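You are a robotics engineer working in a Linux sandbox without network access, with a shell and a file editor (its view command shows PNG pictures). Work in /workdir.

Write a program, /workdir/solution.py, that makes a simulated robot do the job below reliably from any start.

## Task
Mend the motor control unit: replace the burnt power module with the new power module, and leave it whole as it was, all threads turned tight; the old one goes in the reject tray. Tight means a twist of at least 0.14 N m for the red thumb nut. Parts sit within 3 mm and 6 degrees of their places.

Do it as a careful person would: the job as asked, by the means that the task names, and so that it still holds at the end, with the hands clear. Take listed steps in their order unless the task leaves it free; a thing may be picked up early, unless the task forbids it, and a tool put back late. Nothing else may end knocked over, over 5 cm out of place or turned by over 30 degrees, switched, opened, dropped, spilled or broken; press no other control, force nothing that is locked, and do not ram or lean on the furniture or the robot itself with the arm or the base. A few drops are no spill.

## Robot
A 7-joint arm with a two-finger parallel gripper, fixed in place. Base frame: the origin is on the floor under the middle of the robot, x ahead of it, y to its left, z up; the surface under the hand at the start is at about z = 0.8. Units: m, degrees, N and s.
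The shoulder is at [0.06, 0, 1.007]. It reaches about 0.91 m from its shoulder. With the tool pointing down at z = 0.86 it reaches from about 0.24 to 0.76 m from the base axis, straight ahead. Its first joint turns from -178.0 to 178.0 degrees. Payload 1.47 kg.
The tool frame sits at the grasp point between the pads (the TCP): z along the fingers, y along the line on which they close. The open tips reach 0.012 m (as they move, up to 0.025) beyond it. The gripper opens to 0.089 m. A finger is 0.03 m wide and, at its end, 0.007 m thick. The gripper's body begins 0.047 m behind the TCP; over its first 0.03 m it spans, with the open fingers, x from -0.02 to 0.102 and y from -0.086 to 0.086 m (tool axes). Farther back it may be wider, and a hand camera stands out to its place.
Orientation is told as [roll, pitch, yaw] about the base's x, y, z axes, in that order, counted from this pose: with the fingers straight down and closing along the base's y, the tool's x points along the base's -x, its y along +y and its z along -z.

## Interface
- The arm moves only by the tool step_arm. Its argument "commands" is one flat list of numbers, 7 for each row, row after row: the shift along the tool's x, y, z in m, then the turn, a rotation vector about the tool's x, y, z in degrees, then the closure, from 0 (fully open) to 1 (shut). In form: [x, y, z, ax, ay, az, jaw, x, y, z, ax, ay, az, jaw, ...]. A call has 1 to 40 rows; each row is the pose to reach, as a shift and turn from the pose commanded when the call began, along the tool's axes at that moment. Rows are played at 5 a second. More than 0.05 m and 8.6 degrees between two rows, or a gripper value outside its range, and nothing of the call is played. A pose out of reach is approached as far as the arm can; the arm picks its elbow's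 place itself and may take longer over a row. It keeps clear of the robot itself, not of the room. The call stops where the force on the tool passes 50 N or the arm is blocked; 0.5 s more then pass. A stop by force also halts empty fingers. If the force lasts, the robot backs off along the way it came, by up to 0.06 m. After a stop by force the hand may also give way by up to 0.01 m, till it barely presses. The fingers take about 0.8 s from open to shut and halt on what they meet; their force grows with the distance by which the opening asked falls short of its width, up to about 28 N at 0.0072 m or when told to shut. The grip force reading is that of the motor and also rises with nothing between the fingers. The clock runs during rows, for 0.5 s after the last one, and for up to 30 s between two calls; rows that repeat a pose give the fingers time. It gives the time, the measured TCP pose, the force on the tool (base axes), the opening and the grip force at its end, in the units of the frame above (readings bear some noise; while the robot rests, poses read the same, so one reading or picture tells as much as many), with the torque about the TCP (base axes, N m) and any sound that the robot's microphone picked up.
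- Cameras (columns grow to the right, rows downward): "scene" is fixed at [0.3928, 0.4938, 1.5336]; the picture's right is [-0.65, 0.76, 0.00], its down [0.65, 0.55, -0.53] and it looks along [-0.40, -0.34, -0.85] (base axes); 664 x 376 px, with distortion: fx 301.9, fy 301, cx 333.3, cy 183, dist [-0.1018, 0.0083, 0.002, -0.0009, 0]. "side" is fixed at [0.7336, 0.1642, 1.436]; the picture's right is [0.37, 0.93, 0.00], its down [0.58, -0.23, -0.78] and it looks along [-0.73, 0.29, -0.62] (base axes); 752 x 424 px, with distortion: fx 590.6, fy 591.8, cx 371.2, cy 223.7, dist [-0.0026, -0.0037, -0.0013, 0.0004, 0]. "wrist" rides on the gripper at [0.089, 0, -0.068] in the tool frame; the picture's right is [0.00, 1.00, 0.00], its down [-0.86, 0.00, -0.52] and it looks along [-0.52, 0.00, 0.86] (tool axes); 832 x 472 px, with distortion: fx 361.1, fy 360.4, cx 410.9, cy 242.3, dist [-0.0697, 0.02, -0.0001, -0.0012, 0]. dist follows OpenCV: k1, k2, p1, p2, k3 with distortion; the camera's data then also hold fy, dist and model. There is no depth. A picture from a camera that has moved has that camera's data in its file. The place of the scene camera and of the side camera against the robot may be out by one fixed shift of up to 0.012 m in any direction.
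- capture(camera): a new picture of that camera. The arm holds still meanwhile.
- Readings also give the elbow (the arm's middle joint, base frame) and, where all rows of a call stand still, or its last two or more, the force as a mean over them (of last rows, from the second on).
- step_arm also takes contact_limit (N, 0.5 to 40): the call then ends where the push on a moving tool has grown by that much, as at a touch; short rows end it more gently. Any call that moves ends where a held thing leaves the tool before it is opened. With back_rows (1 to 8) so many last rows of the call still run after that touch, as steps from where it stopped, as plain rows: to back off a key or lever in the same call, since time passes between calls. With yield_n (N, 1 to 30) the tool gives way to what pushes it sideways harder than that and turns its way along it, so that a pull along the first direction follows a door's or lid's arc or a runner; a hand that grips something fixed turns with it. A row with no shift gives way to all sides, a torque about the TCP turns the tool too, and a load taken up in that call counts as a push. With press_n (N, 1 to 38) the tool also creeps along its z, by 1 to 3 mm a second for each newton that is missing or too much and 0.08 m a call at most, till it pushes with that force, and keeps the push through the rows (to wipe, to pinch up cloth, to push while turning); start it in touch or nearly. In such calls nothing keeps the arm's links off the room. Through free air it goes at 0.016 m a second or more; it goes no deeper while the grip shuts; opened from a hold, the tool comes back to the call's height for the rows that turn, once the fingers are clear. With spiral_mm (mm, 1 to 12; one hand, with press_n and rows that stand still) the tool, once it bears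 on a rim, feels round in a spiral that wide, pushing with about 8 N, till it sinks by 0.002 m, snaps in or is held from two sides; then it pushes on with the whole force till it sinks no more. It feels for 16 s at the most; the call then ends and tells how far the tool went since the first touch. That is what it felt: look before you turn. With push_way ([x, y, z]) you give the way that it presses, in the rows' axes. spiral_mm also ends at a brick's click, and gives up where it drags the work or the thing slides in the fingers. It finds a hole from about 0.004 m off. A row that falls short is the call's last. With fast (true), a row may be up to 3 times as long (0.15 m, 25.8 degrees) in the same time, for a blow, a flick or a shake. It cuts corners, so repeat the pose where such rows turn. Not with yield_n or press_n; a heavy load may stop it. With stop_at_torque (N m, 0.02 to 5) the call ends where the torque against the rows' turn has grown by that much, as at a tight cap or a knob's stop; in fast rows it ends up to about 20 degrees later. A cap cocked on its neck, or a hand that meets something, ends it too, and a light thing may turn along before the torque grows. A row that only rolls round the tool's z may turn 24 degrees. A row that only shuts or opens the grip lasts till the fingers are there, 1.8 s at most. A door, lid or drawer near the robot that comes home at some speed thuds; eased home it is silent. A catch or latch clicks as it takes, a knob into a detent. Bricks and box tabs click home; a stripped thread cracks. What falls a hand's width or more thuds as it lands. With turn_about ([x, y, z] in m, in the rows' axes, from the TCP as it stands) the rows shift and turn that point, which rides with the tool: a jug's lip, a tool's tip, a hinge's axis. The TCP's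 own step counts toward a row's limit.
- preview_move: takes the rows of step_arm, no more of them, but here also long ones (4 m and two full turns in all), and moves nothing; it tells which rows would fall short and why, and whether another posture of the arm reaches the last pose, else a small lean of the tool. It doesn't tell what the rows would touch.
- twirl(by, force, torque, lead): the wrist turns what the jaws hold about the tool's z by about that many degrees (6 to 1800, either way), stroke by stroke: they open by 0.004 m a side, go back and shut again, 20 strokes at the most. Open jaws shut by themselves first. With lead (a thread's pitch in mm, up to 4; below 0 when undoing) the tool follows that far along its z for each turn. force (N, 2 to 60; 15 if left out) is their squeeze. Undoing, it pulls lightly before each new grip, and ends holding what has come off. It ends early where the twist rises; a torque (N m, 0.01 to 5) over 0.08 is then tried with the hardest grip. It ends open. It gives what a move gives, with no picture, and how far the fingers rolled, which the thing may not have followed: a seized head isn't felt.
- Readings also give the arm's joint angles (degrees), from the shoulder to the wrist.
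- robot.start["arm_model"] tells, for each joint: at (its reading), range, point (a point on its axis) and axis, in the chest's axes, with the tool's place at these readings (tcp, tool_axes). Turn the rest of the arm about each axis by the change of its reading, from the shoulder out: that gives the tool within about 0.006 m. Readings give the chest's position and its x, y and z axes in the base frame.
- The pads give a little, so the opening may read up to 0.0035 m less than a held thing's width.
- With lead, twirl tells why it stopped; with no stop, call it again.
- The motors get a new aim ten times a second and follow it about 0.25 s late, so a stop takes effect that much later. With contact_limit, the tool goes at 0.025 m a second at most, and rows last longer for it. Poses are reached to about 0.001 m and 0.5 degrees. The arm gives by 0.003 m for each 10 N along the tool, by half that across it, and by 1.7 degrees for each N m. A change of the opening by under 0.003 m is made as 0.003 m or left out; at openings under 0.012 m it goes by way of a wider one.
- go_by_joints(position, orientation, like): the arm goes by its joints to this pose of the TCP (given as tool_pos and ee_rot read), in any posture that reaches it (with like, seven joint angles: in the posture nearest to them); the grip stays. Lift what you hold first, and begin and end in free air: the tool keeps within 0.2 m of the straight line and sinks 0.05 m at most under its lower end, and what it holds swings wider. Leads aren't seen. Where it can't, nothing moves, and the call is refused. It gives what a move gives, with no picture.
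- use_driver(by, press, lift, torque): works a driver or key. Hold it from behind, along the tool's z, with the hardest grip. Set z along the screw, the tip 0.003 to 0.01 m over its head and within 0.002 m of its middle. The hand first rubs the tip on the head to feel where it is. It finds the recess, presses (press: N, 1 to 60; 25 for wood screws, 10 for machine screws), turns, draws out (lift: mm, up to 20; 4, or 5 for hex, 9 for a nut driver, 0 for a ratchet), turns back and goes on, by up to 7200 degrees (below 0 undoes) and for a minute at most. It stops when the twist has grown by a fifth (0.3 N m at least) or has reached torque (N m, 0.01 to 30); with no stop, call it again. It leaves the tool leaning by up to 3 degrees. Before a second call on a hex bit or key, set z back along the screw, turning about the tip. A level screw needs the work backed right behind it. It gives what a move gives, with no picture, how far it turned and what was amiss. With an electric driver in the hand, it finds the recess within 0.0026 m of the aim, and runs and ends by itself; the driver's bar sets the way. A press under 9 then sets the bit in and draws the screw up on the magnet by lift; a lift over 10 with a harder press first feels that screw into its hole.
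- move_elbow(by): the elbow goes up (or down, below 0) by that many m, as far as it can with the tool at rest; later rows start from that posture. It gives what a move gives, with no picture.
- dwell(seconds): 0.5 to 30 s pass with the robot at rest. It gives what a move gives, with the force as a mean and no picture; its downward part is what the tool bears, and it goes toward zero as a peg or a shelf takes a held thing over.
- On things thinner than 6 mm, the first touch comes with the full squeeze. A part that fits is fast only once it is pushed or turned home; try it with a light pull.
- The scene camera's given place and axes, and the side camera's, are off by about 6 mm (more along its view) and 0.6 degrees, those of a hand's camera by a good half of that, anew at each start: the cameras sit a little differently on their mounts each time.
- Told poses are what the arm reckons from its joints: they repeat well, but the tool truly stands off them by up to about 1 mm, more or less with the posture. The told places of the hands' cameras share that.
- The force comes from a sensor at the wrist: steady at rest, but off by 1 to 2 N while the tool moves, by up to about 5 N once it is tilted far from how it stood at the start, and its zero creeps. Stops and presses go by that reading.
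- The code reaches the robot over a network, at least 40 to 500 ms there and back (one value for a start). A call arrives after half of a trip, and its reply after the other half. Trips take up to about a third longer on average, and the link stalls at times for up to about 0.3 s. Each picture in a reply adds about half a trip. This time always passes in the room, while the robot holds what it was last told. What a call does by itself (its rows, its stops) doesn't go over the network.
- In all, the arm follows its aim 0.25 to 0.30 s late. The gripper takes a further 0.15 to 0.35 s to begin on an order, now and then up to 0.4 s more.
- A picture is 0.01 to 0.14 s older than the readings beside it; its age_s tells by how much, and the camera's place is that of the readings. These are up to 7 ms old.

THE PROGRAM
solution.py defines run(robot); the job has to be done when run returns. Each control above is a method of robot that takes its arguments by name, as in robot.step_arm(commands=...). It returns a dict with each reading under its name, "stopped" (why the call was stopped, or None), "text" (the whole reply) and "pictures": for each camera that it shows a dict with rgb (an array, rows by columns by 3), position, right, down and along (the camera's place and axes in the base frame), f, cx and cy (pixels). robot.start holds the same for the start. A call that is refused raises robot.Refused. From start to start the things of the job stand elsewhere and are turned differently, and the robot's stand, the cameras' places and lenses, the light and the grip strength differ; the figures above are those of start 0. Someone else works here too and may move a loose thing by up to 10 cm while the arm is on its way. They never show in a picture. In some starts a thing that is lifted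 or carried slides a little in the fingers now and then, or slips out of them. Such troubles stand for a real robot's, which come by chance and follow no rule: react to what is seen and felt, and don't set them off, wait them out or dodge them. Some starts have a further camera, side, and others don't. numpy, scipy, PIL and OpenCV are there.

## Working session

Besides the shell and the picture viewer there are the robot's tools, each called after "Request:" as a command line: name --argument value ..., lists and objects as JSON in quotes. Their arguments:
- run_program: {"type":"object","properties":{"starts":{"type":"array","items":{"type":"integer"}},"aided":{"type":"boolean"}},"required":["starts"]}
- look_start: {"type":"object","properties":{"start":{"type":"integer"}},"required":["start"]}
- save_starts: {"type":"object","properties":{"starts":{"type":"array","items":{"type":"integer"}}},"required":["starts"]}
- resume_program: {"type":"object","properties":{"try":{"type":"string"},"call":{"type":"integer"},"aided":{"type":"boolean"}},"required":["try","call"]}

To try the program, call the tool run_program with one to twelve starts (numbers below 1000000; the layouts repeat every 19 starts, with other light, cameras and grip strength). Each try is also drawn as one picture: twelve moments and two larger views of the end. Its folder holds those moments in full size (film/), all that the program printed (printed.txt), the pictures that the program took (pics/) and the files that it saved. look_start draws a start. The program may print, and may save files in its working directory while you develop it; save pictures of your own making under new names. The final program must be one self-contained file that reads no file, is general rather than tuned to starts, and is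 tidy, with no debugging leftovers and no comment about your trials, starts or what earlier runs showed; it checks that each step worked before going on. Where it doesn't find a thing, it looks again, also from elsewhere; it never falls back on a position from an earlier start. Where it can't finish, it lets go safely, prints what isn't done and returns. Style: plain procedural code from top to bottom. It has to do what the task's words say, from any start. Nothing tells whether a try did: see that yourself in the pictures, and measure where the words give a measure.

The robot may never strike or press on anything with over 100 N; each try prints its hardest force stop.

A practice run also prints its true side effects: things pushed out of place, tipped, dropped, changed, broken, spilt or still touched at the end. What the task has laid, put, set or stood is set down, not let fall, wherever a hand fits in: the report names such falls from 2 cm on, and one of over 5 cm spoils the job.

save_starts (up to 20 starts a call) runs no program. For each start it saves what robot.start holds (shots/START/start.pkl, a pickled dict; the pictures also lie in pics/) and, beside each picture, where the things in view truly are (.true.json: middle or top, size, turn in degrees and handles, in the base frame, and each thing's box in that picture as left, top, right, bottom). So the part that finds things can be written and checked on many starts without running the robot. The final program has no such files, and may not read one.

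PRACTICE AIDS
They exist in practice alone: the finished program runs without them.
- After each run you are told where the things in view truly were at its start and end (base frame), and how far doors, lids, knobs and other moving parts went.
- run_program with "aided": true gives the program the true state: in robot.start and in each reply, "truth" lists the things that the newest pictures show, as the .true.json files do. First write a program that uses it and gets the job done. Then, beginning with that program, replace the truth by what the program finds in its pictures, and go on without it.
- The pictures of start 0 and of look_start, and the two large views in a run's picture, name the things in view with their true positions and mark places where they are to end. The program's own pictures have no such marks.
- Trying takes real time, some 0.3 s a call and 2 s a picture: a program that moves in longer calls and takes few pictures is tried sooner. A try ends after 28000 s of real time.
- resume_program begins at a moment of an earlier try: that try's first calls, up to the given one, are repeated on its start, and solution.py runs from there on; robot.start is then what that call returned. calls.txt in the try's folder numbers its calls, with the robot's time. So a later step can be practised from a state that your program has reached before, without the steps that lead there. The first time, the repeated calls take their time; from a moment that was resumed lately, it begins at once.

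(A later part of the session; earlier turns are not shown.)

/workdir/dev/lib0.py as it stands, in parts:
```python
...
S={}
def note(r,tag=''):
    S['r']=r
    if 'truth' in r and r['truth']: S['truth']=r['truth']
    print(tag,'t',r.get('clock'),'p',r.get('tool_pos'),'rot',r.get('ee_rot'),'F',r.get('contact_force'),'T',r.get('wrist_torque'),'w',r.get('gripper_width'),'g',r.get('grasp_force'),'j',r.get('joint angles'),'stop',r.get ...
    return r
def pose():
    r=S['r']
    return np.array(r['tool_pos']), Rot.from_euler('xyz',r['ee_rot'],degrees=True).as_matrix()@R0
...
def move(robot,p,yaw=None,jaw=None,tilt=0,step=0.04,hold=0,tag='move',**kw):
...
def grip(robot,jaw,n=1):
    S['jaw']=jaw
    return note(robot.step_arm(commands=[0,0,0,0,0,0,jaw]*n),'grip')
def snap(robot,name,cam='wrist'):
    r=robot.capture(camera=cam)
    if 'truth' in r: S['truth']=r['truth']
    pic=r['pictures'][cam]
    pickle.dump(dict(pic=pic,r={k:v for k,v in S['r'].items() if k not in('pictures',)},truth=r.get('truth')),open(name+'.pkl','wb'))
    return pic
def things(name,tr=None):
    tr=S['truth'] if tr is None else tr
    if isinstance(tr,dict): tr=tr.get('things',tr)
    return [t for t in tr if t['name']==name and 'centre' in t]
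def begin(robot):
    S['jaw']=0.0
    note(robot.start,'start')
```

View /workdir/runs/003_start0/film.png

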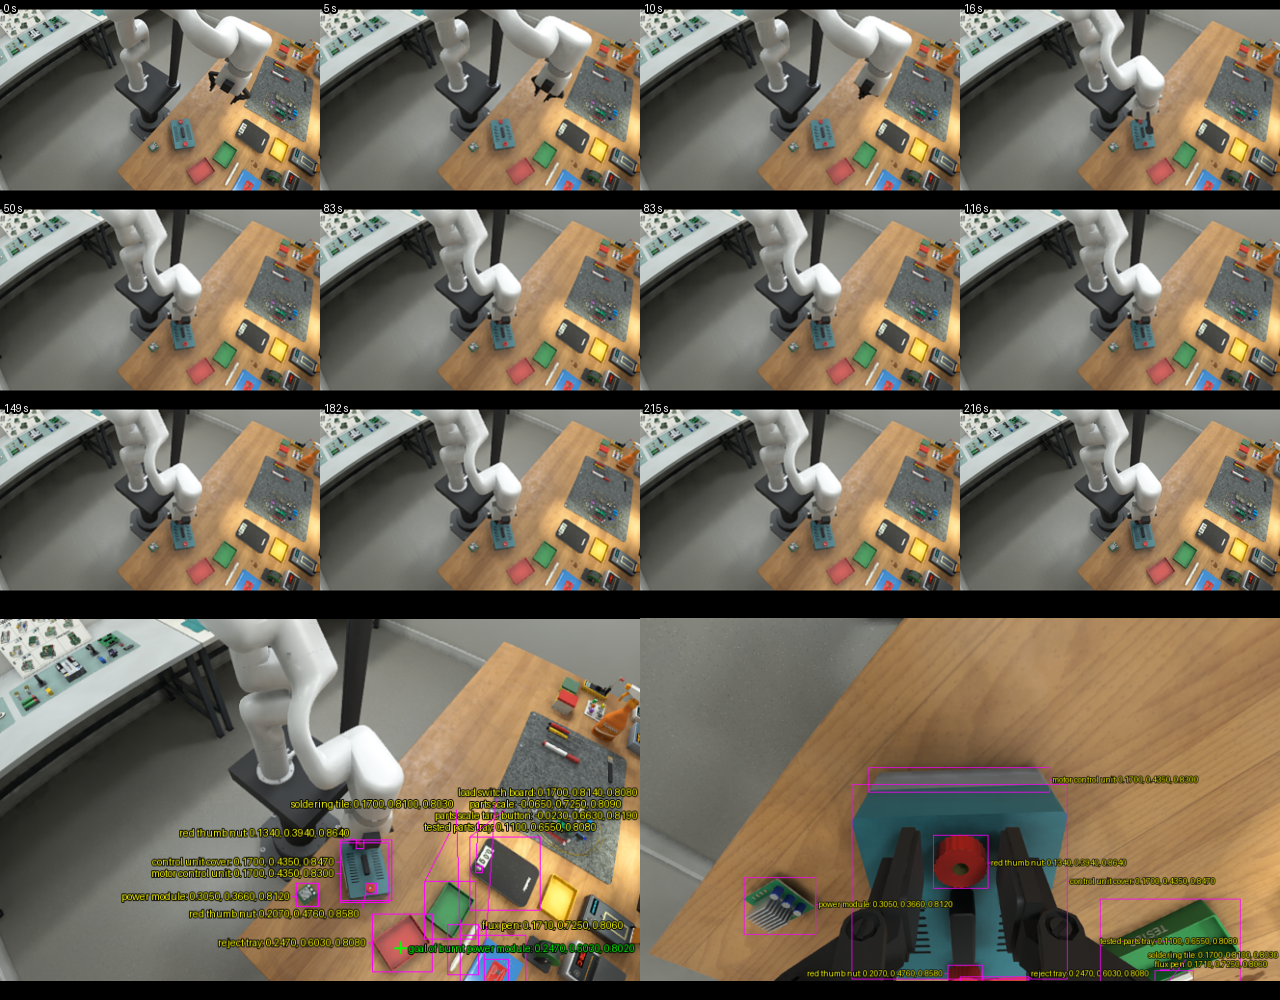

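```bash
cd /workdir; cat > dev/e3.py <<'E'
def show(robot,n):
    snap(robot,n)
    for t in S['truth']:
        if any(w in t['name'] for w in ['unit','module','nut']): print('    ',t['name'],t.get('centre'),t.get('yaw'),t.get('tilt'),t.get('foot_top_z'),t.get('size'))
def extra(r):
    print('   >>',[l for l in r['text'].split('\n') if l.split(':')[0] not in ('clock','tool_pos','ee_rot','contact_force','wrist_torque','gripper_width','grasp_force','joint angles','elbow','chest position','chest axes')])
def undo(robot):
    for i in range(3):
        r=note(robot.twirl(by=-1800,lead=-1.0),'twirl'); extra(r)
        show(robot,f'c{i}')
        if r['gripper_width']<0.024: break
    S['jaw']=1.0
def park(robot,xy,yaw):
    p,_=pose()
    move(robot,[p[0],p[1],0.92],step=0.01); show(robot,'up')
    move(robot,[xy[0],xy[1],0.92],yaw)
    move(robot,[xy[0],xy[1],0.835])
    r=move(robot,[xy[0],xy[1],0.82],step=0.002,contact_limit=3); extra(r)
    grip(robot,0.55)
    move(robot,[xy[0],xy[1],0.92]); show(robot,'park')
def run(robot):
    note(robot.start)
    S['jaw']=0.63
    undo(robot)
    park(robot,[0.06,0.46],-132)
    n1=[0.207,0.476]
    move(robot,[n1[0],n1[1],0.92],-60); move(robot,[n1[0],n1[1],0.879])
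    undo(robot)
    park(robot,[0.06,0.52],-132)
    move(robot,[0.17,0.435,0.93],-132); show(robot,'cov')
    move(robot,[0.17,0.435,0.879],-132); show(robot,'cov1')
    grip(robot,1.0); show(robot,'cov2')
    move(robot,[0.17,0.435,0.95],step=0.005); show(robot,'cov3')
E
cat dev/lib0.py dev/e3.py > solution.py
```

```text
(no output)
```

Request:
resume_program --try "runs/003_start0" --call 25 --aided true

```text
start 0: the program crashed; ended at 453 s after 35 calls; force stops 0; side effects: none; picture: runs/004_start0/film.png
truly, at the start (base frame, m): motor control unit middle [0.17, 0.436, 0.83], turned 48.0 degrees; control unit cover middle [0.17, 0.436, 0.847], turned 48.0 degrees; power module middle [0.305, 0.366, 0.812], turned -101.0 degrees; red thumb nut middle [0.134, 0.395, 0.858], turned 48.0 degrees; red thumb nut middle [0.207, 0.477, 0.858], turned 48.0 degrees; reject tray top [0.247, 0.603, 0.802], turned -19.0 degrees; parts scale tare button middle [-0.023, 0.663, 0.819], slid to -0.0 (shut 0.0, open 0.002); tested parts tray middle [0.11, 0.655, 0.808], turned 0.0 degrees; parts scale middle [-0.065, 0.725, 0.809], turned 0.0 degrees; reject tray middle [0.247, 0.603, 0.808], turned -19.0 degrees; flux pen middle [0.171, 0.725, 0.806], turned -90.0 degrees; soldering tile middle [0.17, 0.81, 0.803], turned 0.0 degrees; load switch board middle [0.17, 0.814, 0.808], turned 0.0 degrees
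truly, at the end (base frame, m): motor control unit middle [0.17, 0.435, 0.83], turned 48.0 degrees; control unit cover middle [0.17, 0.435, 0.847], turned 48.0 degrees; power module middle [0.305, 0.366, 0.812], turned -101.0 degrees; red thumb nut middle [0.06, 0.46, 0.806], turned 49.0 degrees; red thumb nut middle [0.059, 0.52, 0.806], turned -133.0 degrees; reject tray top [0.247, 0.603, 0.802], turned -19.0 degrees; tested parts tray middle [0.11, 0.655, 0.808], turned 0.0 degrees; parts scale tare button middle [-0.023, 0.663, 0.819], slid to -0.0 (shut 0.0, open 0.002); reject tray middle [0.247, 0.603, 0.808], turned -19.0 degrees; flux pen middle [0.171, 0.725, 0.806], turned -90.0 degrees; parts scale middle [-0.065, 0.725, 0.809], turned 0.0 degrees; soldering tile middle [0.17, 0.81, 0.803], turned 0.0 degrees; load switch board middle [0.17, 0.814, 0.808], turned 0.0 degrees; solder reel middle [0.065, 0.885, 0.84], turned to -0.0 degrees (shut 0.0, open 360.0); solder reel stand middle [0.065, 0.885, 0.824], turned 0.0 degrees; soldering iron middle [0.34, 0.823, 0.838], turned 0.0 degrees
truly, parts that move: parts scale tare button slides from 0 (shut) to 2 (open) mm: -0 at the start, -0 to -0 on the way, -0 at the end; solder reel turns from 0 (shut) to 360 (open) degrees: -0 at the start, -0 to -0 on the way, -0 at the end
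.096, 0.042]
     power module [0.305, 0.366, 0.812] -101.0 0 [0.8, 0.825] [0.038, 0.042, 0.025]
     red thumb nut [0.06, 0.46, 0.806] 49.0 0 [0.8, 0.812] [0.022, 0.022, 0.012]
     red thumb nut [0.059, 0.52, 0.806] -133.0 0 [0.8, 0.812] [0.022, 0.022, 0.012]
move t 450.1 p [0.0705, 0.5118, 0.9209] rot [-0.1, 0.0, 130.8] F [0.1, -0.3, -0.6] T [0.06, 0.0, -0.01] w 0.0395 g 0.1 j [32.4, 97.0, 119.1, 105.1, -89.5, 119.8, -175.1] stop None
     motor control unit [0.17, 0.435, 0.83] 48.0 0 [0.8, 0.859] [0.14, 0.096, 0.06]
     control unit cover [0.17, 0.435, 0.847] 48.0 0 [0.826, 0.868] [0.14, 0.096, 0.042]
     power module [0.305, 0.366, 0.812] -101.0 0 [0.8, 0.825] [0.038, 0.042, 0.025]
     red thumb nut [0.06, 0.46, 0.806] 49.0 0 [0.8, 0.812] [0.022, 0.022, 0.012]
     red thumb nut [0.059, 0.52, 0.806] -133.0 0 [0.8, 0.812] [0.022, 0.022, 0.012]
grip t 451.6 p [0.0705, 0.5118, 0.9209] rot [-0.1, 0.0, 131.1] F [0.2, 0.0, -1.0] T [0.0, 0.02, -0.01] w 0.0 g 22.5 j [32.4, 97.0, 119.1, 105.1, -89.5, 119.8, -175.3] stop None
     motor control unit [0.17, 0.435, 0.83] 48.0 0 [0.8, 0.859] [0.14, 0.096, 0.06]
     control unit cover [0.17, 0.435, 0.847] 48.0 0 [0.826, 0.868] [0.14, 0.096, 0.042]
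     power module [0.305, 0.366, 0.812] -101.0 0 [0.8, 0.825] [0.038, 0.042, 0.025]
     red thumb nut [0.06, 0.46, 0.806] 49.0 0 [0.8, 0.812] [0.022, 0.022, 0.012]
     red thumb nut [0.059, 0.52, 0.806] -133.0 0 [0.8, 0.812] [0.022, 0.022, 0.012]
move t 452.8 p [0.0762, 0.5078, 0.9208] rot [0.4, -0.1, 131.0] F [-0.3, -0.3, -0.7] T [0.04, -0.04, -0.01] w 0.0 g 22.5 j [31.2, 97.2, 119.2, 105.7, -88.9, 119.9, -175.5] stop None
Traceback (most recent call last):
  File "solution.py", line 88, in run
    move(robot,[0.17,0.435,0.95],step=0.005); show(robot,'cov3')
    ~~~~^^^^^^^^^^^^^^^^^^^^^^^^^^^^^^^^^^^^
  File "solution.py", line 37, in move
    r=note(robot.step_arm(commands=[float(x) for row in rows for x in row],**kw),tag)
           ~~~~~~~~~~~~~~^^^^^^^^^^^^^^^^^^^^^^^^^^^^^^^^^^^^^^^^^^^^^^^^^^^^^^^
Refused: row 1 steps farther than a row can; nothing moved
```

```bash
cd /workdir; cut -c1-260 $(ls -d runs/* | tail -1)/printed.txt | grep -v "power module"
```

```text
 t 215.4 p [0.1338, 0.394, 0.8847] rot [0.2, 0.2, 46.3] F [-0.4, 0.1, -0.7] T [-0.02, -0.06, 0.0] w 0.0329 g 0.1 j [53.8, -7.1, 25.2, 138.5, 4.4, 48.0, -150.4] stop None
twirl t 233.0 p [0.1345, 0.3941, 0.8899] rot [0.0, 0.3, 46.4] F [0.1, -0.1, -0.7] T [0.01, 0.01, 0.0] w 0.022 g 28.0 j [53.4, -7.5, 25.6, 137.9, 4.5, 49.2, -150.6] stop it has come off its thread and is still held
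   >> ['fingers rolled: -180.0', 'strokes: 2', 'stopped: it has come off its thread and is still held']
     motor control unit [0.17, 0.435, 0.83] 48.0 0 [0.8, 0.859] [0.14, 0.096, 0.06]
     control unit cover [0.17, 0.435, 0.847] 48.0 0 [0.826, 0.868] [0.14, 0.096, 0.042]
     red thumb nut [0.134, 0.394, 0.869] -133.0 0 [0.863, 0.875] [0.022, 0.022, 0.012]
     red thumb nut [0.207, 0.476, 0.858] 48.0 0 [0.852, 0.864] [0.022, 0.022, 0.012]
move t 234.6 p [0.1343, 0.3942, 0.9203] rot [0.0, 0.3, 46.4] F [-0.1, 0.2, -0.5] T [-0.02, -0.02, 0.0] w 0.022 g 28.3 j [53.5, -10.5, 25.0, 135.3, 5.6, 54.7, -151.6] stop None
     motor control unit [0.17, 0.435, 0.83] 48.0 0 [0.8, 0.859] [0.14, 0.096, 0.06]
     control unit cover [0.17, 0.435, 0.847] 48.0 0 [0.826, 0.868] [0.14, 0.096, 0.042]
     red thumb nut [0.134, 0.394, 0.899] -133.0 0 [0.893, 0.905] [0.022, 0.022, 0.012]
     red thumb nut [0.207, 0.476, 0.858] 48.0 0 [0.852, 0.864] [0.022, 0.022, 0.012]
move t 239.4 p [0.07, 0.4513, 0.9194] rot [0.0, 0.2, -108.8] F [-0.1, -0.1, -0.6] T [0.01, -0.03, 0.0] w 0.022 g 27.6 j [47.3, -0.6, 41.4, 125.7, 0.4, 54.6, 17.2] stop None
move t 240.7 p [0.0594, 0.4606, 0.9202] rot [0.1, 0.0, -131.7] F [0.1, 0.1, -0.5] T [-0.01, 0.01, 0.0] w 0.022 g 27.6 j [48.2, 1.7, 42.2, 123.5, -1.6, 55.3, 43.0] stop None
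move t 241.9 p [0.0599, 0.4596, 0.8349] rot [0.1, 0.0, -131.6] F [-0.3, -0.2, -0.6] T [0.02, -0.04, 0.01] w 0.022 g 27.6 j [50.4, 12.3, 40.2, 129.0, -11.9, 42.2, 50.4] stop None
move t 243.9 p [0.0599, 0.4602, 0.8267] rot [0.1, 0.1, -131.6] F [0.0, -0.1, -0.3] T [0.03, -0.01, 0.01] w 0.022 g 27.6 j [50.8, 13.5, 39.6, 129.2, -13.2, 41.1, 51.4] stop stopped in row 7: the force on the tool changed by as much as was asked; the commanded p
   >> ["joints allow a turn about the tool's z of: [130.0, -260.0]", "stopped in row 7: the force on the tool changed by as much as was asked; the commanded pose now lies on the row's line, as far along as the tool got"]
grip t 245.1 p [0.0598, 0.4602, 0.8267] rot [0.1, 0.1, -131.6] F [-0.1, -0.1, -0.6] T [0.02, -0.02, 0.01] w 0.0401 g 0.0 j [50.8, 13.5, 39.6, 129.2, -13.3, 41.1, 51.4] stop None
move t 246.4 p [0.0607, 0.4596, 0.9199] rot [-0.4, 0.0, -132.2] F [0.1, -0.1, -0.8] T [0.01, 0.01, 0.01] w 0.0401 g 0.1 j [47.3, 1.3, 42.7, 124.0, -0.8, 54.8, 42.6] stop None
     motor control unit [0.17, 0.435, 0.83] 48.0 0 [0.8, 0.859] [0.14, 0.096, 0.06]
     control unit cover [0.17, 0.435, 0.847] 48.0 0 [0.826, 0.868] [0.14, 0.096, 0.042]
     red thumb nut [0.06, 0.46, 0.806] 49.0 0 [0.8, 0.812] [0.022, 0.022, 0.012]
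     red thumb nut [0.207, 0.476, 0.858] 48.0 0 [0.852, 0.864] [0.022, 0.022, 0.012]
move t 249.2 p [0.2074, 0.4771, 0.9199] rot [-0.1, -0.1, -59.9] F [0.1, 0.1, -0.6] T [-0.02, 0.0, 0.0] w 0.0401 g 0.1 j [36.2, 10.6, 38.6, 114.6, -7.9, 57.4, -41.5] stop None
move t 250.2 p [0.2078, 0.4765, 0.8835] rot [0.0, -0.1, -60.0] F [1.4, -0.8, 5.9] T [-0.12, 0.13, 0.05] w 0.0401 g 0.2 j [37.0, 13.8, 37.7, 117.5, -10.8, 52.0, -39.4] stop None
twirl t 321.9 p [0.2065, 0.4764, 0.8851] rot [-0.6, -0.6, 90.8] F [0.3, 0.1, -0.5] T [-0.01, 0.03, 0.01] w 0.0325 g 0.0 j [8.4, 27.7, 71.2, 117.0, -32.2, 57.1, -175.0] stop None
   >> ['mean force: [0.32, -0.07, -0.43]', 'fingers rolled: -871.0', 'strokes: 7']
     motor control unit [0.17, 0.435, 0.83] 48.0 0 [0.8, 0.859] [0.14, 0.096, 0.06]
     control unit cover [0.17, 0.435, 0.847] 48.0 0 [0.826, 0.868] [0.14, 0.096, 0.042]
     red thumb nut [0.06, 0.46, 0.806] 49.0 0 [0.8, 0.812] [0.022, 0.022, 0.012]
     red thumb nut [0.207, 0.476, 0.86] -161.0 0 [0.854, 0.866] [0.022, 0.022, 0.012]
twirl t 394.8 p [0.207, 0.4759, 0.8872] rot [0.6, -0.4, 80.7] F [-0.1, -0.4, -1.0] T [0.06, -0.02, -0.01] w 0.0325 g 0.2 j [12.6, 22.6, 64.9, 117.1, -24.3, 55.1, -170.6] stop None
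   >> ['mean force: [0.06, -0.19, -0.76]', 'fingers rolled: -890.0', 'strokes: 6']
     motor control unit [0.17, 0.435, 0.83] 48.0 0 [0.8, 0.859] [0.14, 0.096, 0.06]
     control unit cover [0.17, 0.435, 0.847] 48.0 0 [0.826, 0.868] [0.14, 0.096, 0.042]
     red thumb nut [0.06, 0.46, 0.806] 49.0 0 [0.8, 0.812] [0.022, 0.022, 0.012]
     red thumb nut [0.207, 0.476, 0.863] 8.0 0 [0.857, 0.869] [0.022, 0.022, 0.012]
twirl t 438.7 p [0.2063, 0.4759, 0.8934] rot [0.0, -0.6, 80.4] F [-0.2, -0.3, -1.0] T [0.04, -0.04, -0.01] w 0.0217 g 28.1 j [13.2, 20.7, 64.4, 117.1, -22.8, 55.2, -171.1] stop it has come off its thread and is still held
   >> ['fingers rolled: -540.0', 'strokes: 4', 'stopped: it has come off its thread and is still held']
     motor control unit [0.17, 0.435, 0.83] 48.0 0 [0.8, 0.859] [0.14, 0.096, 0.06]
     control unit cover [0.17, 0.435, 0.847] 48.0 0 [0.826, 0.868] [0.14, 0.096, 0.042]
     red thumb nut [0.06, 0.46, 0.806] 49.0 0 [0.8, 0.812] [0.022, 0.022, 0.012]
     red thumb nut [0.206, 0.476, 0.869] -174.0 1 [0.863, 0.875] [0.022, 0.022, 0.012]
move t 440.1 p [0.2068, 0.4759, 0.9206] rot [-0.1, 0.1, 80.4] F [0.0, 0.0, -1.0] T [-0.01, 0.0, 0.0] w 0.0217 g 28.0 j [11.4, 18.6, 66.7, 114.4, -19.9, 59.7, -173.1] stop None
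     motor control unit [0.17, 0.435, 0.83] 48.0 0 [0.8, 0.859] [0.14, 0.096, 0.06]
     control unit cover [0.17, 0.435, 0.847] 48.0 0 [0.826, 0.868] [0.14, 0.096, 0.042]
     red thumb nut [0.06, 0.46, 0.806] 49.0 0 [0.8, 0.812] [0.022, 0.022, 0.012]
     red thumb nut [0.207, 0.476, 0.896] -174.0 1 [0.89, 0.902] [0.022, 0.022, 0.012]
move t 442.1 p [0.1671, 0.4888, 0.9211] rot [0.1, 0.0, 121.2] F [0.1, -0.2, -0.8] T [0.03, -0.01, -0.01] w 0.0217 g 27.6 j [19.5, 97.2, 119.1, 107.6, -88.2, 119.8, -175.4] stop None
move t 443.6 p [0.0584, 0.5192, 0.8348] rot [0.1, 0.1, 121.2] F [0.1, -0.5, -0.8] T [0.07, 0.01, 0.01] w 0.0217 g 27.8 j [28.4, 98.3, 106.3, 109.0, -92.7, 108.2, -165.4] stop None
move t 445.2 p [0.0595, 0.5198, 0.8305] rot [0.0, -0.1, 121.2] F [0.1, -0.4, -0.3] T [0.04, 0.03, 0.0] w 0.0217 g 27.4 j [28.0, 98.4, 105.7, 109.2, -93.0, 107.5, -165.7] stop stopped in row 5: the force on the tool changed by as much as was asked; the commande
   >> ["joints allow a turn about the tool's z of: [340.0, -10.0]", "stopped in row 5: the force on the tool changed by as much as was asked; the commanded pose now lies on the row's line, as far along as the tool got"]
grip t 446.6 p [0.0595, 0.5198, 0.8305] rot [0.0, -0.1, 121.2] F [0.1, -0.3, -0.6] T [0.05, 0.02, 0.0] w 0.0395 g 0.1 j [28.0, 98.4, 105.7, 109.2, -93.0, 107.5, -165.7] stop None
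move t 447.9 p [0.0601, 0.5201, 0.9205] rot [0.0, -0.1, 121.2] F [0.2, -0.3, -0.8] T [0.07, 0.02, 0.0] w 0.0395 g 0.0 j [31.7, 90.9, 114.1, 103.3, -85.1, 113.5, -165.4] stop None
     motor control unit [0.17, 0.435, 0.83] 48.0 0 [0.8, 0.859] [0.14, 0.096, 0.06]
     control unit cover [0.17, 0.435, 0.847] 48.0 0 [0.826, 0.868] [0.14, 0.096, 0.042]
     red thumb nut [0.06, 0.46, 0.806] 49.0 0 [0.8, 0.812] [0.022, 0.022, 0.012]
     red thumb nut [0.059, 0.52, 0.806] -133.0 0 [0.8, 0.812] [0.022, 0.022, 0.012]
move t 449.1 p [0.0703, 0.5117, 0.9208] rot [0.0, -0.1, 130.9] F [-0.1, -0.1, -0.7] T [0.01, -0.03, -0.01] w 0.0395 g 0.1 j [32.4, 97.1, 119.1, 105.2, -89.6, 119.8, -175.1] stop None
     motor control unit [0.17, 0.435, 0.83] 48.0 0 [0.8, 0.859] [0.14, 0.096, 0.06]
     control unit cover [0.17, 0.435, 0.847] 48.0 0 [0.826, 0.868] [0.14, 0.096, 0.042]
     red thumb nut [0.06, 0.46, 0.806] 49.0 0 [0.8, 0.812] [0.022, 0.022, 0.012]
     red thumb nut [0.059, 0.52, 0.806] -133.0 0 [0.8, 0.812] [0.022, 0.022, 0.012]
move t 450.1 p [0.0705, 0.5118, 0.9209] rot [-0.1, 0.0, 130.8] F [0.1, -0.3, -0.6] T [0.06, 0.0, -0.01] w 0.0395 g 0.1 j [32.4, 97.0, 119.1, 105.1, -89.5, 119.8, -175.1] stop None
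     motor control unit [0.17, 0.435, 0.83] 48.0 0 [0.8, 0.859] [0.14, 0.096, 0.06]
     control unit cover [0.17, 0.435, 0.847] 48.0 0 [0.826, 0.868] [0.14, 0.096, 0.042]
     red thumb nut [0.06, 0.46, 0.806] 49.0 0 [0.8, 0.812] [0.022, 0.022, 0.012]
     red thumb nut [0.059, 0.52, 0.806] -133.0 0 [0.8, 0.812] [0.022, 0.022, 0.012]
grip t 451.6 p [0.0705, 0.5118, 0.9209] rot [-0.1, 0.0, 131.1] F [0.2, 0.0, -1.0] T [0.0, 0.02, -0.01] w 0.0 g 22.5 j [32.4, 97.0, 119.1, 105.1, -89.5, 119.8, -175.3] stop None
     motor control unit [0.17, 0.435, 0.83] 48.0 0 [0.8, 0.859] [0.14, 0.096, 0.06]
     control unit cover [0.17, 0.435, 0.847] 48.0 0 [0.826, 0.868] [0.14, 0.096, 0.042]
     red thumb nut [0.06, 0.46, 0.806] 49.0 0 [0.8, 0.812] [0.022, 0.022, 0.012]
     red thumb nut [0.059, 0.52, 0.806] -133.0 0 [0.8, 0.812] [0.022, 0.022, 0.012]
move t 452.8 p [0.0762, 0.5078, 0.9208] rot [0.4, -0.1, 131.0] F [-0.3, -0.3, -0.7] T [0.04, -0.04, -0.01] w 0.0 g 22.5 j [31.2, 97.2, 119.2, 105.7, -88.9, 119.9, -175.5] stop None
Traceback (most recent call last):
  File "solution.py", line 88, in run
    move(robot,[0.17,0.435,0.95],step=0.005); show(robot,'cov3')
    ~~~~^^^^^^^^^^^^^^^^^^^^^^^^^^^^^^^^^^^^
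  File "solution.py", line 37, in move
    r=note(robot.step_arm(commands=[float(x) for row in rows for x in row],**kw),tag)
           ~~~~~~~~~~~~~~^^^^^^^^^^^^^^^^^^^^^^^^^^^^^^^^^^^^^^^^^^^^^^^^^^^^^^^
Refused: row 1 steps farther than a row can; nothing moved
```

```bash
cd /workdir; cat > dev/e4.py <<'E'
def run(robot):
    begin(robot)
    u=things('motor control unit')[0]
    c=np.array(u['centre'])
    az=np.degrees(np.arctan2(c[1],c[0]-0.06))
    tgt=np.array([c[0],c[1],0.93])
    move(robot,tgt,az-180-135,jaw=0.65)
    for i in range(3):
        note(robot.step_arm(commands=[0,0,0,0,0,0,.65]),'still')
    for i in range(3):
        move(robot,tgt,az-180-135,tag='corr')
    for d in [0.0003,0.0003,0.0003,-0.0003,-0.0003,-0.0003]:
        note(robot.step_arm(commands=[d,0,0,0,0,0,.65]),'tiny')
    def roll(tot,per,dz=0,**kw):
        n=int(np.ceil(abs(tot)/per))
        rows=[[0,0,dz*(i+1)/n,0,0,tot*(i+1)/n,.65] for i in range(n)]
        try: note(robot.step_arm(commands=[float(x) for r in rows for x in r],**kw),f'roll {tot} {per} {dz} {kw}')
        except robot.Refused as e: print('refused',tot,per,dz,kw,e)
    roll(-270,24);roll(270,24)
    roll(-270,24,-0.00075);roll(270,24,0.00075)
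    roll(-270,45,fast=True);roll(270,45,fast=True)
    roll(-270,25.5,fast=True);roll(270,25.5,fast=True)
    roll(-270,24,stop_at_torque=0.1);roll(270,24,stop_at_torque=0.1)
    roll(-135,24);roll(135,24)
    print(S['r']['text'])
E
cat dev/lib0.py dev/e4.py > solution.py
```

```text
(no output)
```

Request:
run_program --starts '[1,2,3]' --aided true

```text
start 1: the program ran to its end; ended at 48 s after 26 calls; force stops 0; side effects: none; picture: runs/005_start1/film.png
truly, at the start (base frame, m): motor control unit middle [0.335, 0.527, 0.83], turned 20.0 degrees; control unit cover middle [0.335, 0.527, 0.847], turned 20.0 degrees; power module middle [0.425, 0.405, 0.812], turned -111.0 degrees; red thumb nut middle [0.283, 0.507, 0.858], turned 20.0 degrees; red thumb nut middle [0.386, 0.546, 0.858], turned 20.0 degrees; reject tray top [0.526, 0.51, 0.802], turned -4.0 degrees; reject tray middle [0.526, 0.51, 0.808], turned -4.0 degrees
truly, at the end (base frame, m): motor control unit middle [0.335, 0.527, 0.83], turned 20.0 degrees; control unit cover middle [0.335, 0.527, 0.847], turned 20.0 degrees; power module middle [0.425, 0.405, 0.812], turned -111.0 degrees; red thumb nut middle [0.283, 0.507, 0.858], turned 20.0 degrees; red thumb nut middle [0.386, 0.546, 0.858], turned 20.0 degrees; reject tray top [0.526, 0.51, 0.802], turned -4.0 degrees; reject tray middle [0.526, 0.51, 0.808], turned -4.0 degrees; tested parts tray middle [0.21, 0.705, 0.808], turned 0.0 degrees; flux pen middle [0.271, 0.775, 0.806], turned -90.0 degrees; parts scale tare button middle [0.077, 0.713, 0.819], slid to -0.0 (shut 0.0, open 0.002); iron cord middle [0.522, 0.8, 0.808]; soldering iron middle [0.44, 0.873, 0.838], turned 0.0 degrees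; soldering tile middle [0.27, 0.86, 0.803], turned 0.0 degrees; load switch board middle [0.27, 0.864, 0.808], turned 0.0 degrees; iron stand middle [0.44, 0.883, 0.824], turned 0.0 degrees; parts scale middle [0.035, 0.775, 0.809], turned 0.0 degrees
truly, parts that move: parts scale tare button slides from 0 (shut) to 2 (open) mm: -0 at the start, -0 to -0 on the way, -0 at the end
 [0.3346, 0.5277, 0.9304] rot [-0.4, 0.2, 17.7] F [-0.1, 0.0, 0.6] T [0.03, -0.01, 0.0] w 0.0308 g 0.0 j [31.1, 32.2, 41.2, 87.3, -22.1, 69.3, -121.7] stop None
roll 270 24 0 {} t 25.3 p [0.335, 0.5275, 0.9303] rot [0.2, 0.2, 107.4] F [-0.1, 0.2, 0.1] T [-0.04, -0.01, 0.0] w 0.0308 g 0.0 j [63.5, 26.1, -1.3, 88.1, 0.6, 66.1, 134.7] stop None
roll -270 24 -0.00075 {} t 28.4 p [0.3351, 0.5268, 0.9307] rot [-0.4, -0.1, 17.6] F [-0.5, -0.1, 0.7] T [0.02, -0.07, 0.0] w 0.0308 g 0.1 j [31.5, 31.7, 40.4, 87.6, -21.7, 68.9, -121.9] stop None
roll 270 24 0.00075 {} t 31.6 p [0.3349, 0.5275, 0.9299] rot [-0.1, 0.1, 107.3] F [0.3, -0.5, 0.0] T [0.08, 0.02, 0.01] w 0.0308 g 0.1 j [63.9, 25.8, -1.8, 88.6, 0.7, 65.6, 134.7] stop None
refused -270 45 0 {'fast': True} row 1 steps farther than a row can; nothing moved
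refused 270 45 0 {'fast': True} row 1 steps farther than a row can; nothing moved
roll -270 25.5 0 {'fast': True} t 34.9 p [0.3356, 0.5274, 0.9301] rot [-0.4, 0.0, 17.5] F [-0.4, -0.2, 0.9] T [0.03, -0.08, 0.0] w 0.0308 g 0.0 j [31.8, 31.9, 40.2, 87.3, -21.6, 69.1, -121.9] stop None
roll 270 25.5 0 {'fast': True} t 37.8 p [0.3343, 0.5276, 0.9303] rot [0.1, 0.2, 107.1] F [0.0, -0.3, 0.0] T [0.03, 0.0, 0.0] w 0.0308 g 0.0 j [64.0, 26.0, -1.9, 88.3, 0.8, 65.9, 134.9] stop None
roll -270 24 0 {'stop_at_torque': 0.1} t 41.0 p [0.3351, 0.5275, 0.9304] rot [-0.5, 0.1, 17.3] F [-0.2, -0.4, 0.3] T [0.04, -0.02, 0.0] w 0.0308 g 0.0 j [32.0, 31.8, 40.0, 87.3, -21.5, 69.1, -121.8] stop None
roll 270 24 0 {'stop_at_torque': 0.1} t 44.1 p [0.3352, 0.5271, 0.9304] rot [-0.1, 0.0, 107.1] F [-0.3, -0.1, 0.6] T [0.01, -0.04, 0.0] w 0.0308 g 0.1 j [64.1, 25.7, -2.1, 88.7, 0.9, 65.5, 134.7] stop None
roll -135 24 0 {} t 46.2 p [0.3347, 0.5276, 0.9301] rot [0.2, 0.0, -117.3] F [-0.2, 0.2, 0.1] T [-0.03, -0.04, 0.0] w 0.0308 g 0.1 j [47.1, 27.0, 19.4, 88.4, -9.7, 66.2, 5.8] stop None
roll 135 24 0 {} t 48.1 p [0.3351, 0.5276, 0.9305] rot [0.3, 0.1, 107.3] F [-0.1, -0.2, 0.5] T [0.0, -0.04, 0.0] w 0.0308 g 0.0 j [63.1, 26.0, -0.9, 88.2, 0.6, 66.0, 134.7] stop None
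clock: 48.1
tool_pos: [0.3351, 0.5276, 0.9305]
ee_rot: [0.3, 0.1, 107.3]
contact_force: [-0.1, -0.2, 0.5]
wrist_torque: [0.0, -0.04, 0.0]
gripper_width: 0.0308
grasp_force: 0.0
joint angles: [63.1, 26.0, -0.9, 88.2, 0.6, 66.0, 134.7]
elbow: [0.1399, 0.156, 1.247]
joints allow a turn about the tool's z of: [50.0, -340.0]
chest position: [-0.0, 0.0001, 1.0068]
chest axes: [[1.0, 0.0, 0.0], [0.0, 1.0, 0.0], [0.0, 0.0, 1.0]]

start 2: the program ran to its end; ended at 46 s after 26 calls; force stops 0; side effects: none; picture: runs/005_start2/film.png
truly, at the start (base frame, m): motor control unit middle [0.285, 0.362, 0.83], turned 11.0 degrees; control unit cover middle [0.285, 0.362, 0.847], turned 11.0 degrees; power module middle [0.446, 0.449, 0.812], turned 136.0 degrees; red thumb nut middle [0.231, 0.352, 0.858], turned 11.0 degrees; red thumb nut middle [0.339, 0.373, 0.858], turned 11.0 degrees; reject tray top [0.325, 0.516, 0.802], turned 17.0 degrees; tested parts tray middle [0.16, 0.555, 0.808], turned 0.0 degrees; parts scale tare button middle [0.027, 0.563, 0.819], slid to -0.0 (shut 0.0, open 0.002); reject tray middle [0.325, 0.516, 0.808], turned 17.0 degrees; flux pen middle [0.221, 0.625, 0.806], turned -90.0 degrees; parts scale middle [-0.015, 0.625, 0.809], turned 0.0 degrees
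truly, at the end (base frame, m): motor control unit middle [0.285, 0.362, 0.83], turned 11.0 degrees; control unit cover middle [0.285, 0.362, 0.847], turned 11.0 degrees; power module middle [0.446, 0.449, 0.812], turned 136.0 degrees; red thumb nut middle [0.231, 0.352, 0.858], turned 11.0 degrees; red thumb nut middle [0.339, 0.373, 0.858], turned 11.0 degrees; reject tray top [0.325, 0.516, 0.802], turned 17.0 degrees; reject tray middle [0.325, 0.516, 0.808], turned 17.0 degrees; tested parts tray middle [0.16, 0.555, 0.808], turned 0.0 degrees; flux pen middle [0.221, 0.625, 0.806], turned -90.0 degrees; parts scale tare button middle [0.027, 0.563, 0.819], slid to -0.0 (shut 0.0, open 0.002); iron cord middle [0.472, 0.65, 0.808]; soldering iron middle [0.39, 0.723, 0.838], turned 0.0 degrees; soldering tile middle [0.22, 0.71, 0.803], turned 0.0 degrees; load switch board middle [0.22, 0.714, 0.808], turned 0.0 degrees; iron stand middle [0.39, 0.733, 0.824], turned 0.0 degrees; parts scale middle [-0.015, 0.625, 0.809], turned 0.0 degrees
truly, parts that move: parts scale tare button slides from 0 (shut) to 2 (open) mm: -0 at the start, -0 to -0 on the way, -0 at the end
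 0.3622, 0.9302] rot [0.0, -0.1, 13.3] F [-0.1, -0.5, 0.1] T [0.08, -0.01, 0.0] w 0.0315 g 0.1 j [42.1, -6.0, 15.7, 129.7, 1.9, 56.0, -136.6] stop None
roll 270 24 0 {} t 23.8 p [0.2842, 0.3626, 0.9299] rot [0.0, 0.0, 103.0] F [-0.5, -0.2, -0.1] T [0.03, -0.07, 0.01] w 0.0312 g 0.1 j [26.1, -6.7, 31.4, 129.7, 4.2, 56.1, 131.9] stop None
roll -270 24 -0.00075 {} t 26.8 p [0.285, 0.3621, 0.9304] rot [0.0, -0.1, 13.2] F [-0.2, -0.4, -0.1] T [0.06, -0.03, 0.01] w 0.0315 g 0.0 j [40.6, -6.1, 17.2, 129.7, 2.1, 56.0, -136.7] stop None
roll 270 24 0.00075 {} t 29.8 p [0.2845, 0.3626, 0.9298] rot [-0.1, 0.0, 102.8] F [-0.2, -0.4, -0.3] T [0.07, -0.04, 0.0] w 0.0312 g 0.1 j [31.6, -6.4, 26.1, 129.7, 3.3, 56.0, 132.8] stop None
refused -270 45 0 {'fast': True} row 1 steps farther than a row can; nothing moved
refused 270 45 0 {'fast': True} row 1 steps farther than a row can; nothing moved
roll -270 25.5 0 {'fast': True} t 32.9 p [0.2852, 0.362, 0.9298] rot [0.1, -0.2, 13.2] F [0.0, -0.5, 0.2] T [0.07, 0.0, 0.0] w 0.0315 g 0.0 j [44.1, -6.0, 13.8, 129.9, 1.7, 55.8, -136.4] stop None
roll 270 25.5 0 {'fast': True} t 35.7 p [0.2853, 0.3623, 0.9297] rot [0.0, -0.1, 102.9] F [-0.1, -0.2, 0.1] T [0.04, -0.01, 0.0] w 0.0312 g 0.0 j [27.9, -6.5, 29.4, 129.6, 3.9, 56.1, 132.1] stop None
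roll -270 24 0 {'stop_at_torque': 0.1} t 38.8 p [0.2848, 0.3627, 0.9294] rot [-0.1, -0.3, 13.3] F [-0.6, -0.3, -0.2] T [0.07, -0.07, 0.01] w 0.0312 g 0.1 j [41.7, -5.9, 16.2, 129.8, 1.7, 55.8, -136.4] stop None
roll 270 24 0 {'stop_at_torque': 0.1} t 41.8 p [0.2849, 0.3623, 0.9299] rot [0.0, 0.0, 102.9] F [0.1, -0.8, 0.1] T [0.12, 0.02, 0.0] w 0.0315 g 0.0 j [32.1, -6.2, 25.5, 129.6, 3.2, 56.2, 132.7] stop None
roll -135 24 0 {} t 43.6 p [0.2848, 0.3627, 0.9302] rot [0.2, 0.1, -121.5] F [-0.1, -0.2, -0.1] T [0.04, 0.0, 0.0] w 0.0315 g 0.0 j [38.5, -6.1, 19.3, 129.7, 2.2, 56.0, -2.0] stop None
roll 135 24 0 {} t 45.5 p [0.285, 0.3626, 0.93] rot [0.0, -0.1, 102.9] F [-0.2, -0.6, 0.1] T [0.1, -0.03, 0.01] w 0.0312 g 0.0 j [30.0, -6.4, 27.4, 129.6, 3.6, 56.1, 132.4] stop None
clock: 45.5
tool_pos: [0.285, 0.3626, 0.93]
ee_rot: [0.0, -0.1, 102.9]
contact_force: [-0.2, -0.6, 0.1]
wrist_torque: [0.1, -0.03, 0.01]
gripper_width: 0.0312
grasp_force: 0.0
joint angles: [30.0, -6.4, 27.4, 129.6, 3.6, 56.1, 132.4]
elbow: [0.0599, 0.028, 1.3029]
joints allow a turn about the tool's z of: [40.0, -310.0]
chest position: [0.0001, -0.0001, 1.007]
chest axes: [[1.0, 0.0, 0.0], [0.0, 1.0, 0.0], [0.0, 0.0, 1.0]]

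start 3: the program ran to its end; ended at 56 s after 26 calls; force stops 0; side effects: none; picture: runs/005_start3/film.png
truly, at the start (base frame, m): motor control unit middle [0.392, 0.344, 0.83], turned 38.0 degrees; control unit cover middle [0.392, 0.344, 0.847], turned 38.0 degrees; power module middle [0.557, 0.358, 0.812], turned -74.0 degrees; red thumb nut middle [0.349, 0.311, 0.858], turned 38.0 degrees; red thumb nut middle [0.436, 0.378, 0.858], turned 38.0 degrees; reject tray top [0.452, 0.508, 0.802], turned -15.0 degrees; tested parts tray middle [0.31, 0.555, 0.808], turned 0.0 degrees; reject tray middle [0.452, 0.508, 0.808], turned -15.0 degrees; parts scale tare button middle [0.177, 0.563, 0.819], slid to -0.0 (shut 0.0, open 0.002); flux pen middle [0.371, 0.625, 0.806], turned -90.0 degrees; parts scale middle [0.135, 0.625, 0.809], turned 0.0 degrees
truly, at the end (base frame, m): motor control unit middle [0.392, 0.344, 0.83], turned 38.0 degrees; control unit cover middle [0.392, 0.344, 0.847], turned 38.0 degrees; power module middle [0.557, 0.358, 0.812], turned -74.0 degrees; red thumb nut middle [0.349, 0.311, 0.858], turned 38.0 degrees; red thumb nut middle [0.436, 0.378, 0.858], turned 38.0 degrees; reject tray top [0.452, 0.508, 0.802], turned -15.0 degrees; reject tray middle [0.452, 0.508, 0.808], turned -15.0 degrees; tested parts tray middle [0.31, 0.555, 0.808], turned 0.0 degrees; flux pen middle [0.371, 0.625, 0.806], turned -90.0 degrees; parts scale tare button middle [0.177, 0.563, 0.819], slid to -0.0 (shut 0.0, open 0.002); soldering tile middle [0.37, 0.71, 0.803], turned 0.0 degrees; load switch board middle [0.37, 0.714, 0.808], turned 0.0 degrees; parts scale middle [0.135, 0.625, 0.809], turned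 0.0 degrees; soldering iron middle [0.54, 0.723, 0.838], turned 0.0 degrees; iron cord middle [0.622, 0.65, 0.808]; iron stand middle [0.54, 0.733, 0.824], turned 0.0 degrees
truly, parts that move: parts scale tare button slides from 0 (shut) to 2 (open) mm: -0 at the start, -0 to -0 on the way, -0 at the end
 0 {} t 26.9 p [0.3914, 0.3437, 0.9294] rot [-0.1, -0.2, 1.4] F [0.2, 0.0, 0.2] T [0.0, 0.03, 0.0] w 0.0316 g 0.0 j [15.3, 4.3, 31.4, 119.0, -2.9, 57.3, -133.2] stop None
roll 270 24 0 {} t 30.3 p [0.3909, 0.3441, 0.9295] rot [0.2, 0.2, 91.2] F [0.0, -0.1, -0.1] T [0.01, 0.01, 0.0] w 0.0316 g 0.0 j [25.8, 4.2, 20.7, 118.7, -1.7, 57.7, 136.2] stop None
roll -270 24 -0.00075 {} t 33.7 p [0.3914, 0.3443, 0.93] rot [-0.2, -0.2, 1.5] F [-0.1, 0.2, 0.2] T [-0.02, -0.02, 0.0] w 0.0316 g 0.2 j [16.6, 4.4, 30.2, 118.7, -2.9, 57.6, -133.2] stop None
roll 270 24 0.00075 {} t 37.2 p [0.3914, 0.3444, 0.9298] rot [0.1, 0.2, 91.3] F [0.1, -0.3, -0.1] T [0.04, 0.01, 0.0] w 0.0316 g 0.0 j [26.5, 4.2, 20.0, 118.5, -1.8, 57.8, 136.2] stop None
refused -270 45 0 {'fast': True} row 1 steps farther than a row can; nothing moved
refused 270 45 0 {'fast': True} row 1 steps farther than a row can; nothing moved
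roll -270 25.5 0 {'fast': True} t 41.3 p [0.3914, 0.3437, 0.9298] rot [-0.2, 0.1, 1.6] F [0.2, -0.3, 0.1] T [0.04, 0.02, -0.01] w 0.0316 g 0.0 j [17.2, 4.4, 29.5, 118.7, -2.6, 57.6, -133.6] stop None
roll 270 25.5 0 {'fast': True} t 44.5 p [0.3913, 0.3436, 0.9295] rot [0.2, 0.4, 91.1] F [0.4, -0.1, -0.2] T [0.02, 0.06, -0.01] w 0.0316 g 0.1 j [27.1, 4.2, 19.3, 118.5, -1.8, 57.9, 136.3] stop None
roll -270 24 0 {'stop_at_torque': 0.1} t 48.4 p [0.391, 0.3437, 0.93] rot [-0.5, 0.1, 1.2] F [0.0, -0.2, -0.2] T [0.03, 0.0, 0.0] w 0.0316 g 0.0 j [17.9, 4.5, 28.9, 118.5, -2.9, 58.0, -133.0] stop None
roll 270 24 0 {'stop_at_torque': 0.1} t 51.8 p [0.3911, 0.3441, 0.9295] rot [0.0, 0.2, 91.2] F [0.2, -0.4, 0.0] T [0.06, 0.04, 0.0] w 0.0316 g 0.1 j [27.6, 4.0, 18.9, 118.8, -1.7, 57.5, 136.2] stop None
roll -135 24 0 {} t 54.0 p [0.3915, 0.3435, 0.9293] rot [0.2, -0.3, -133.7] F [0.1, -0.2, -0.1] T [0.02, 0.02, 0.0] w 0.0316 g 0.1 j [23.0, 4.2, 23.6, 118.7, -2.2, 57.7, 1.4] stop None
roll 135 24 0 {} t 56.2 p [0.3914, 0.3439, 0.9294] rot [0.0, 0.1, 91.2] F [0.1, -0.1, 0.1] T [0.02, 0.03, 0.0] w 0.0316 g 0.0 j [27.7, 3.9, 18.8, 118.9, -1.6, 57.4, 136.1] stop None
clock: 56.2
tool_pos: [0.3914, 0.3439, 0.9294]
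ee_rot: [0.0, 0.1, 91.2]
contact_force: [0.1, -0.1, 0.1]
wrist_torque: [0.02, 0.03, 0.0]
gripper_width: 0.0316
grasp_force: 0.0
joint angles: [27.7, 3.9, 18.8, 118.9, -1.6, 57.4, 136.1]
elbow: [0.1141, 0.0471, 1.296]
joints allow a turn about the tool's z of: [40.0, -310.0]
chest position: [-0.0002, -0.0001, 1.0069]
chest axes: [[1.0, 0.0, 0.0], [0.0, 1.0, 0.0], [0.0, 0.0, 1.0]]
```

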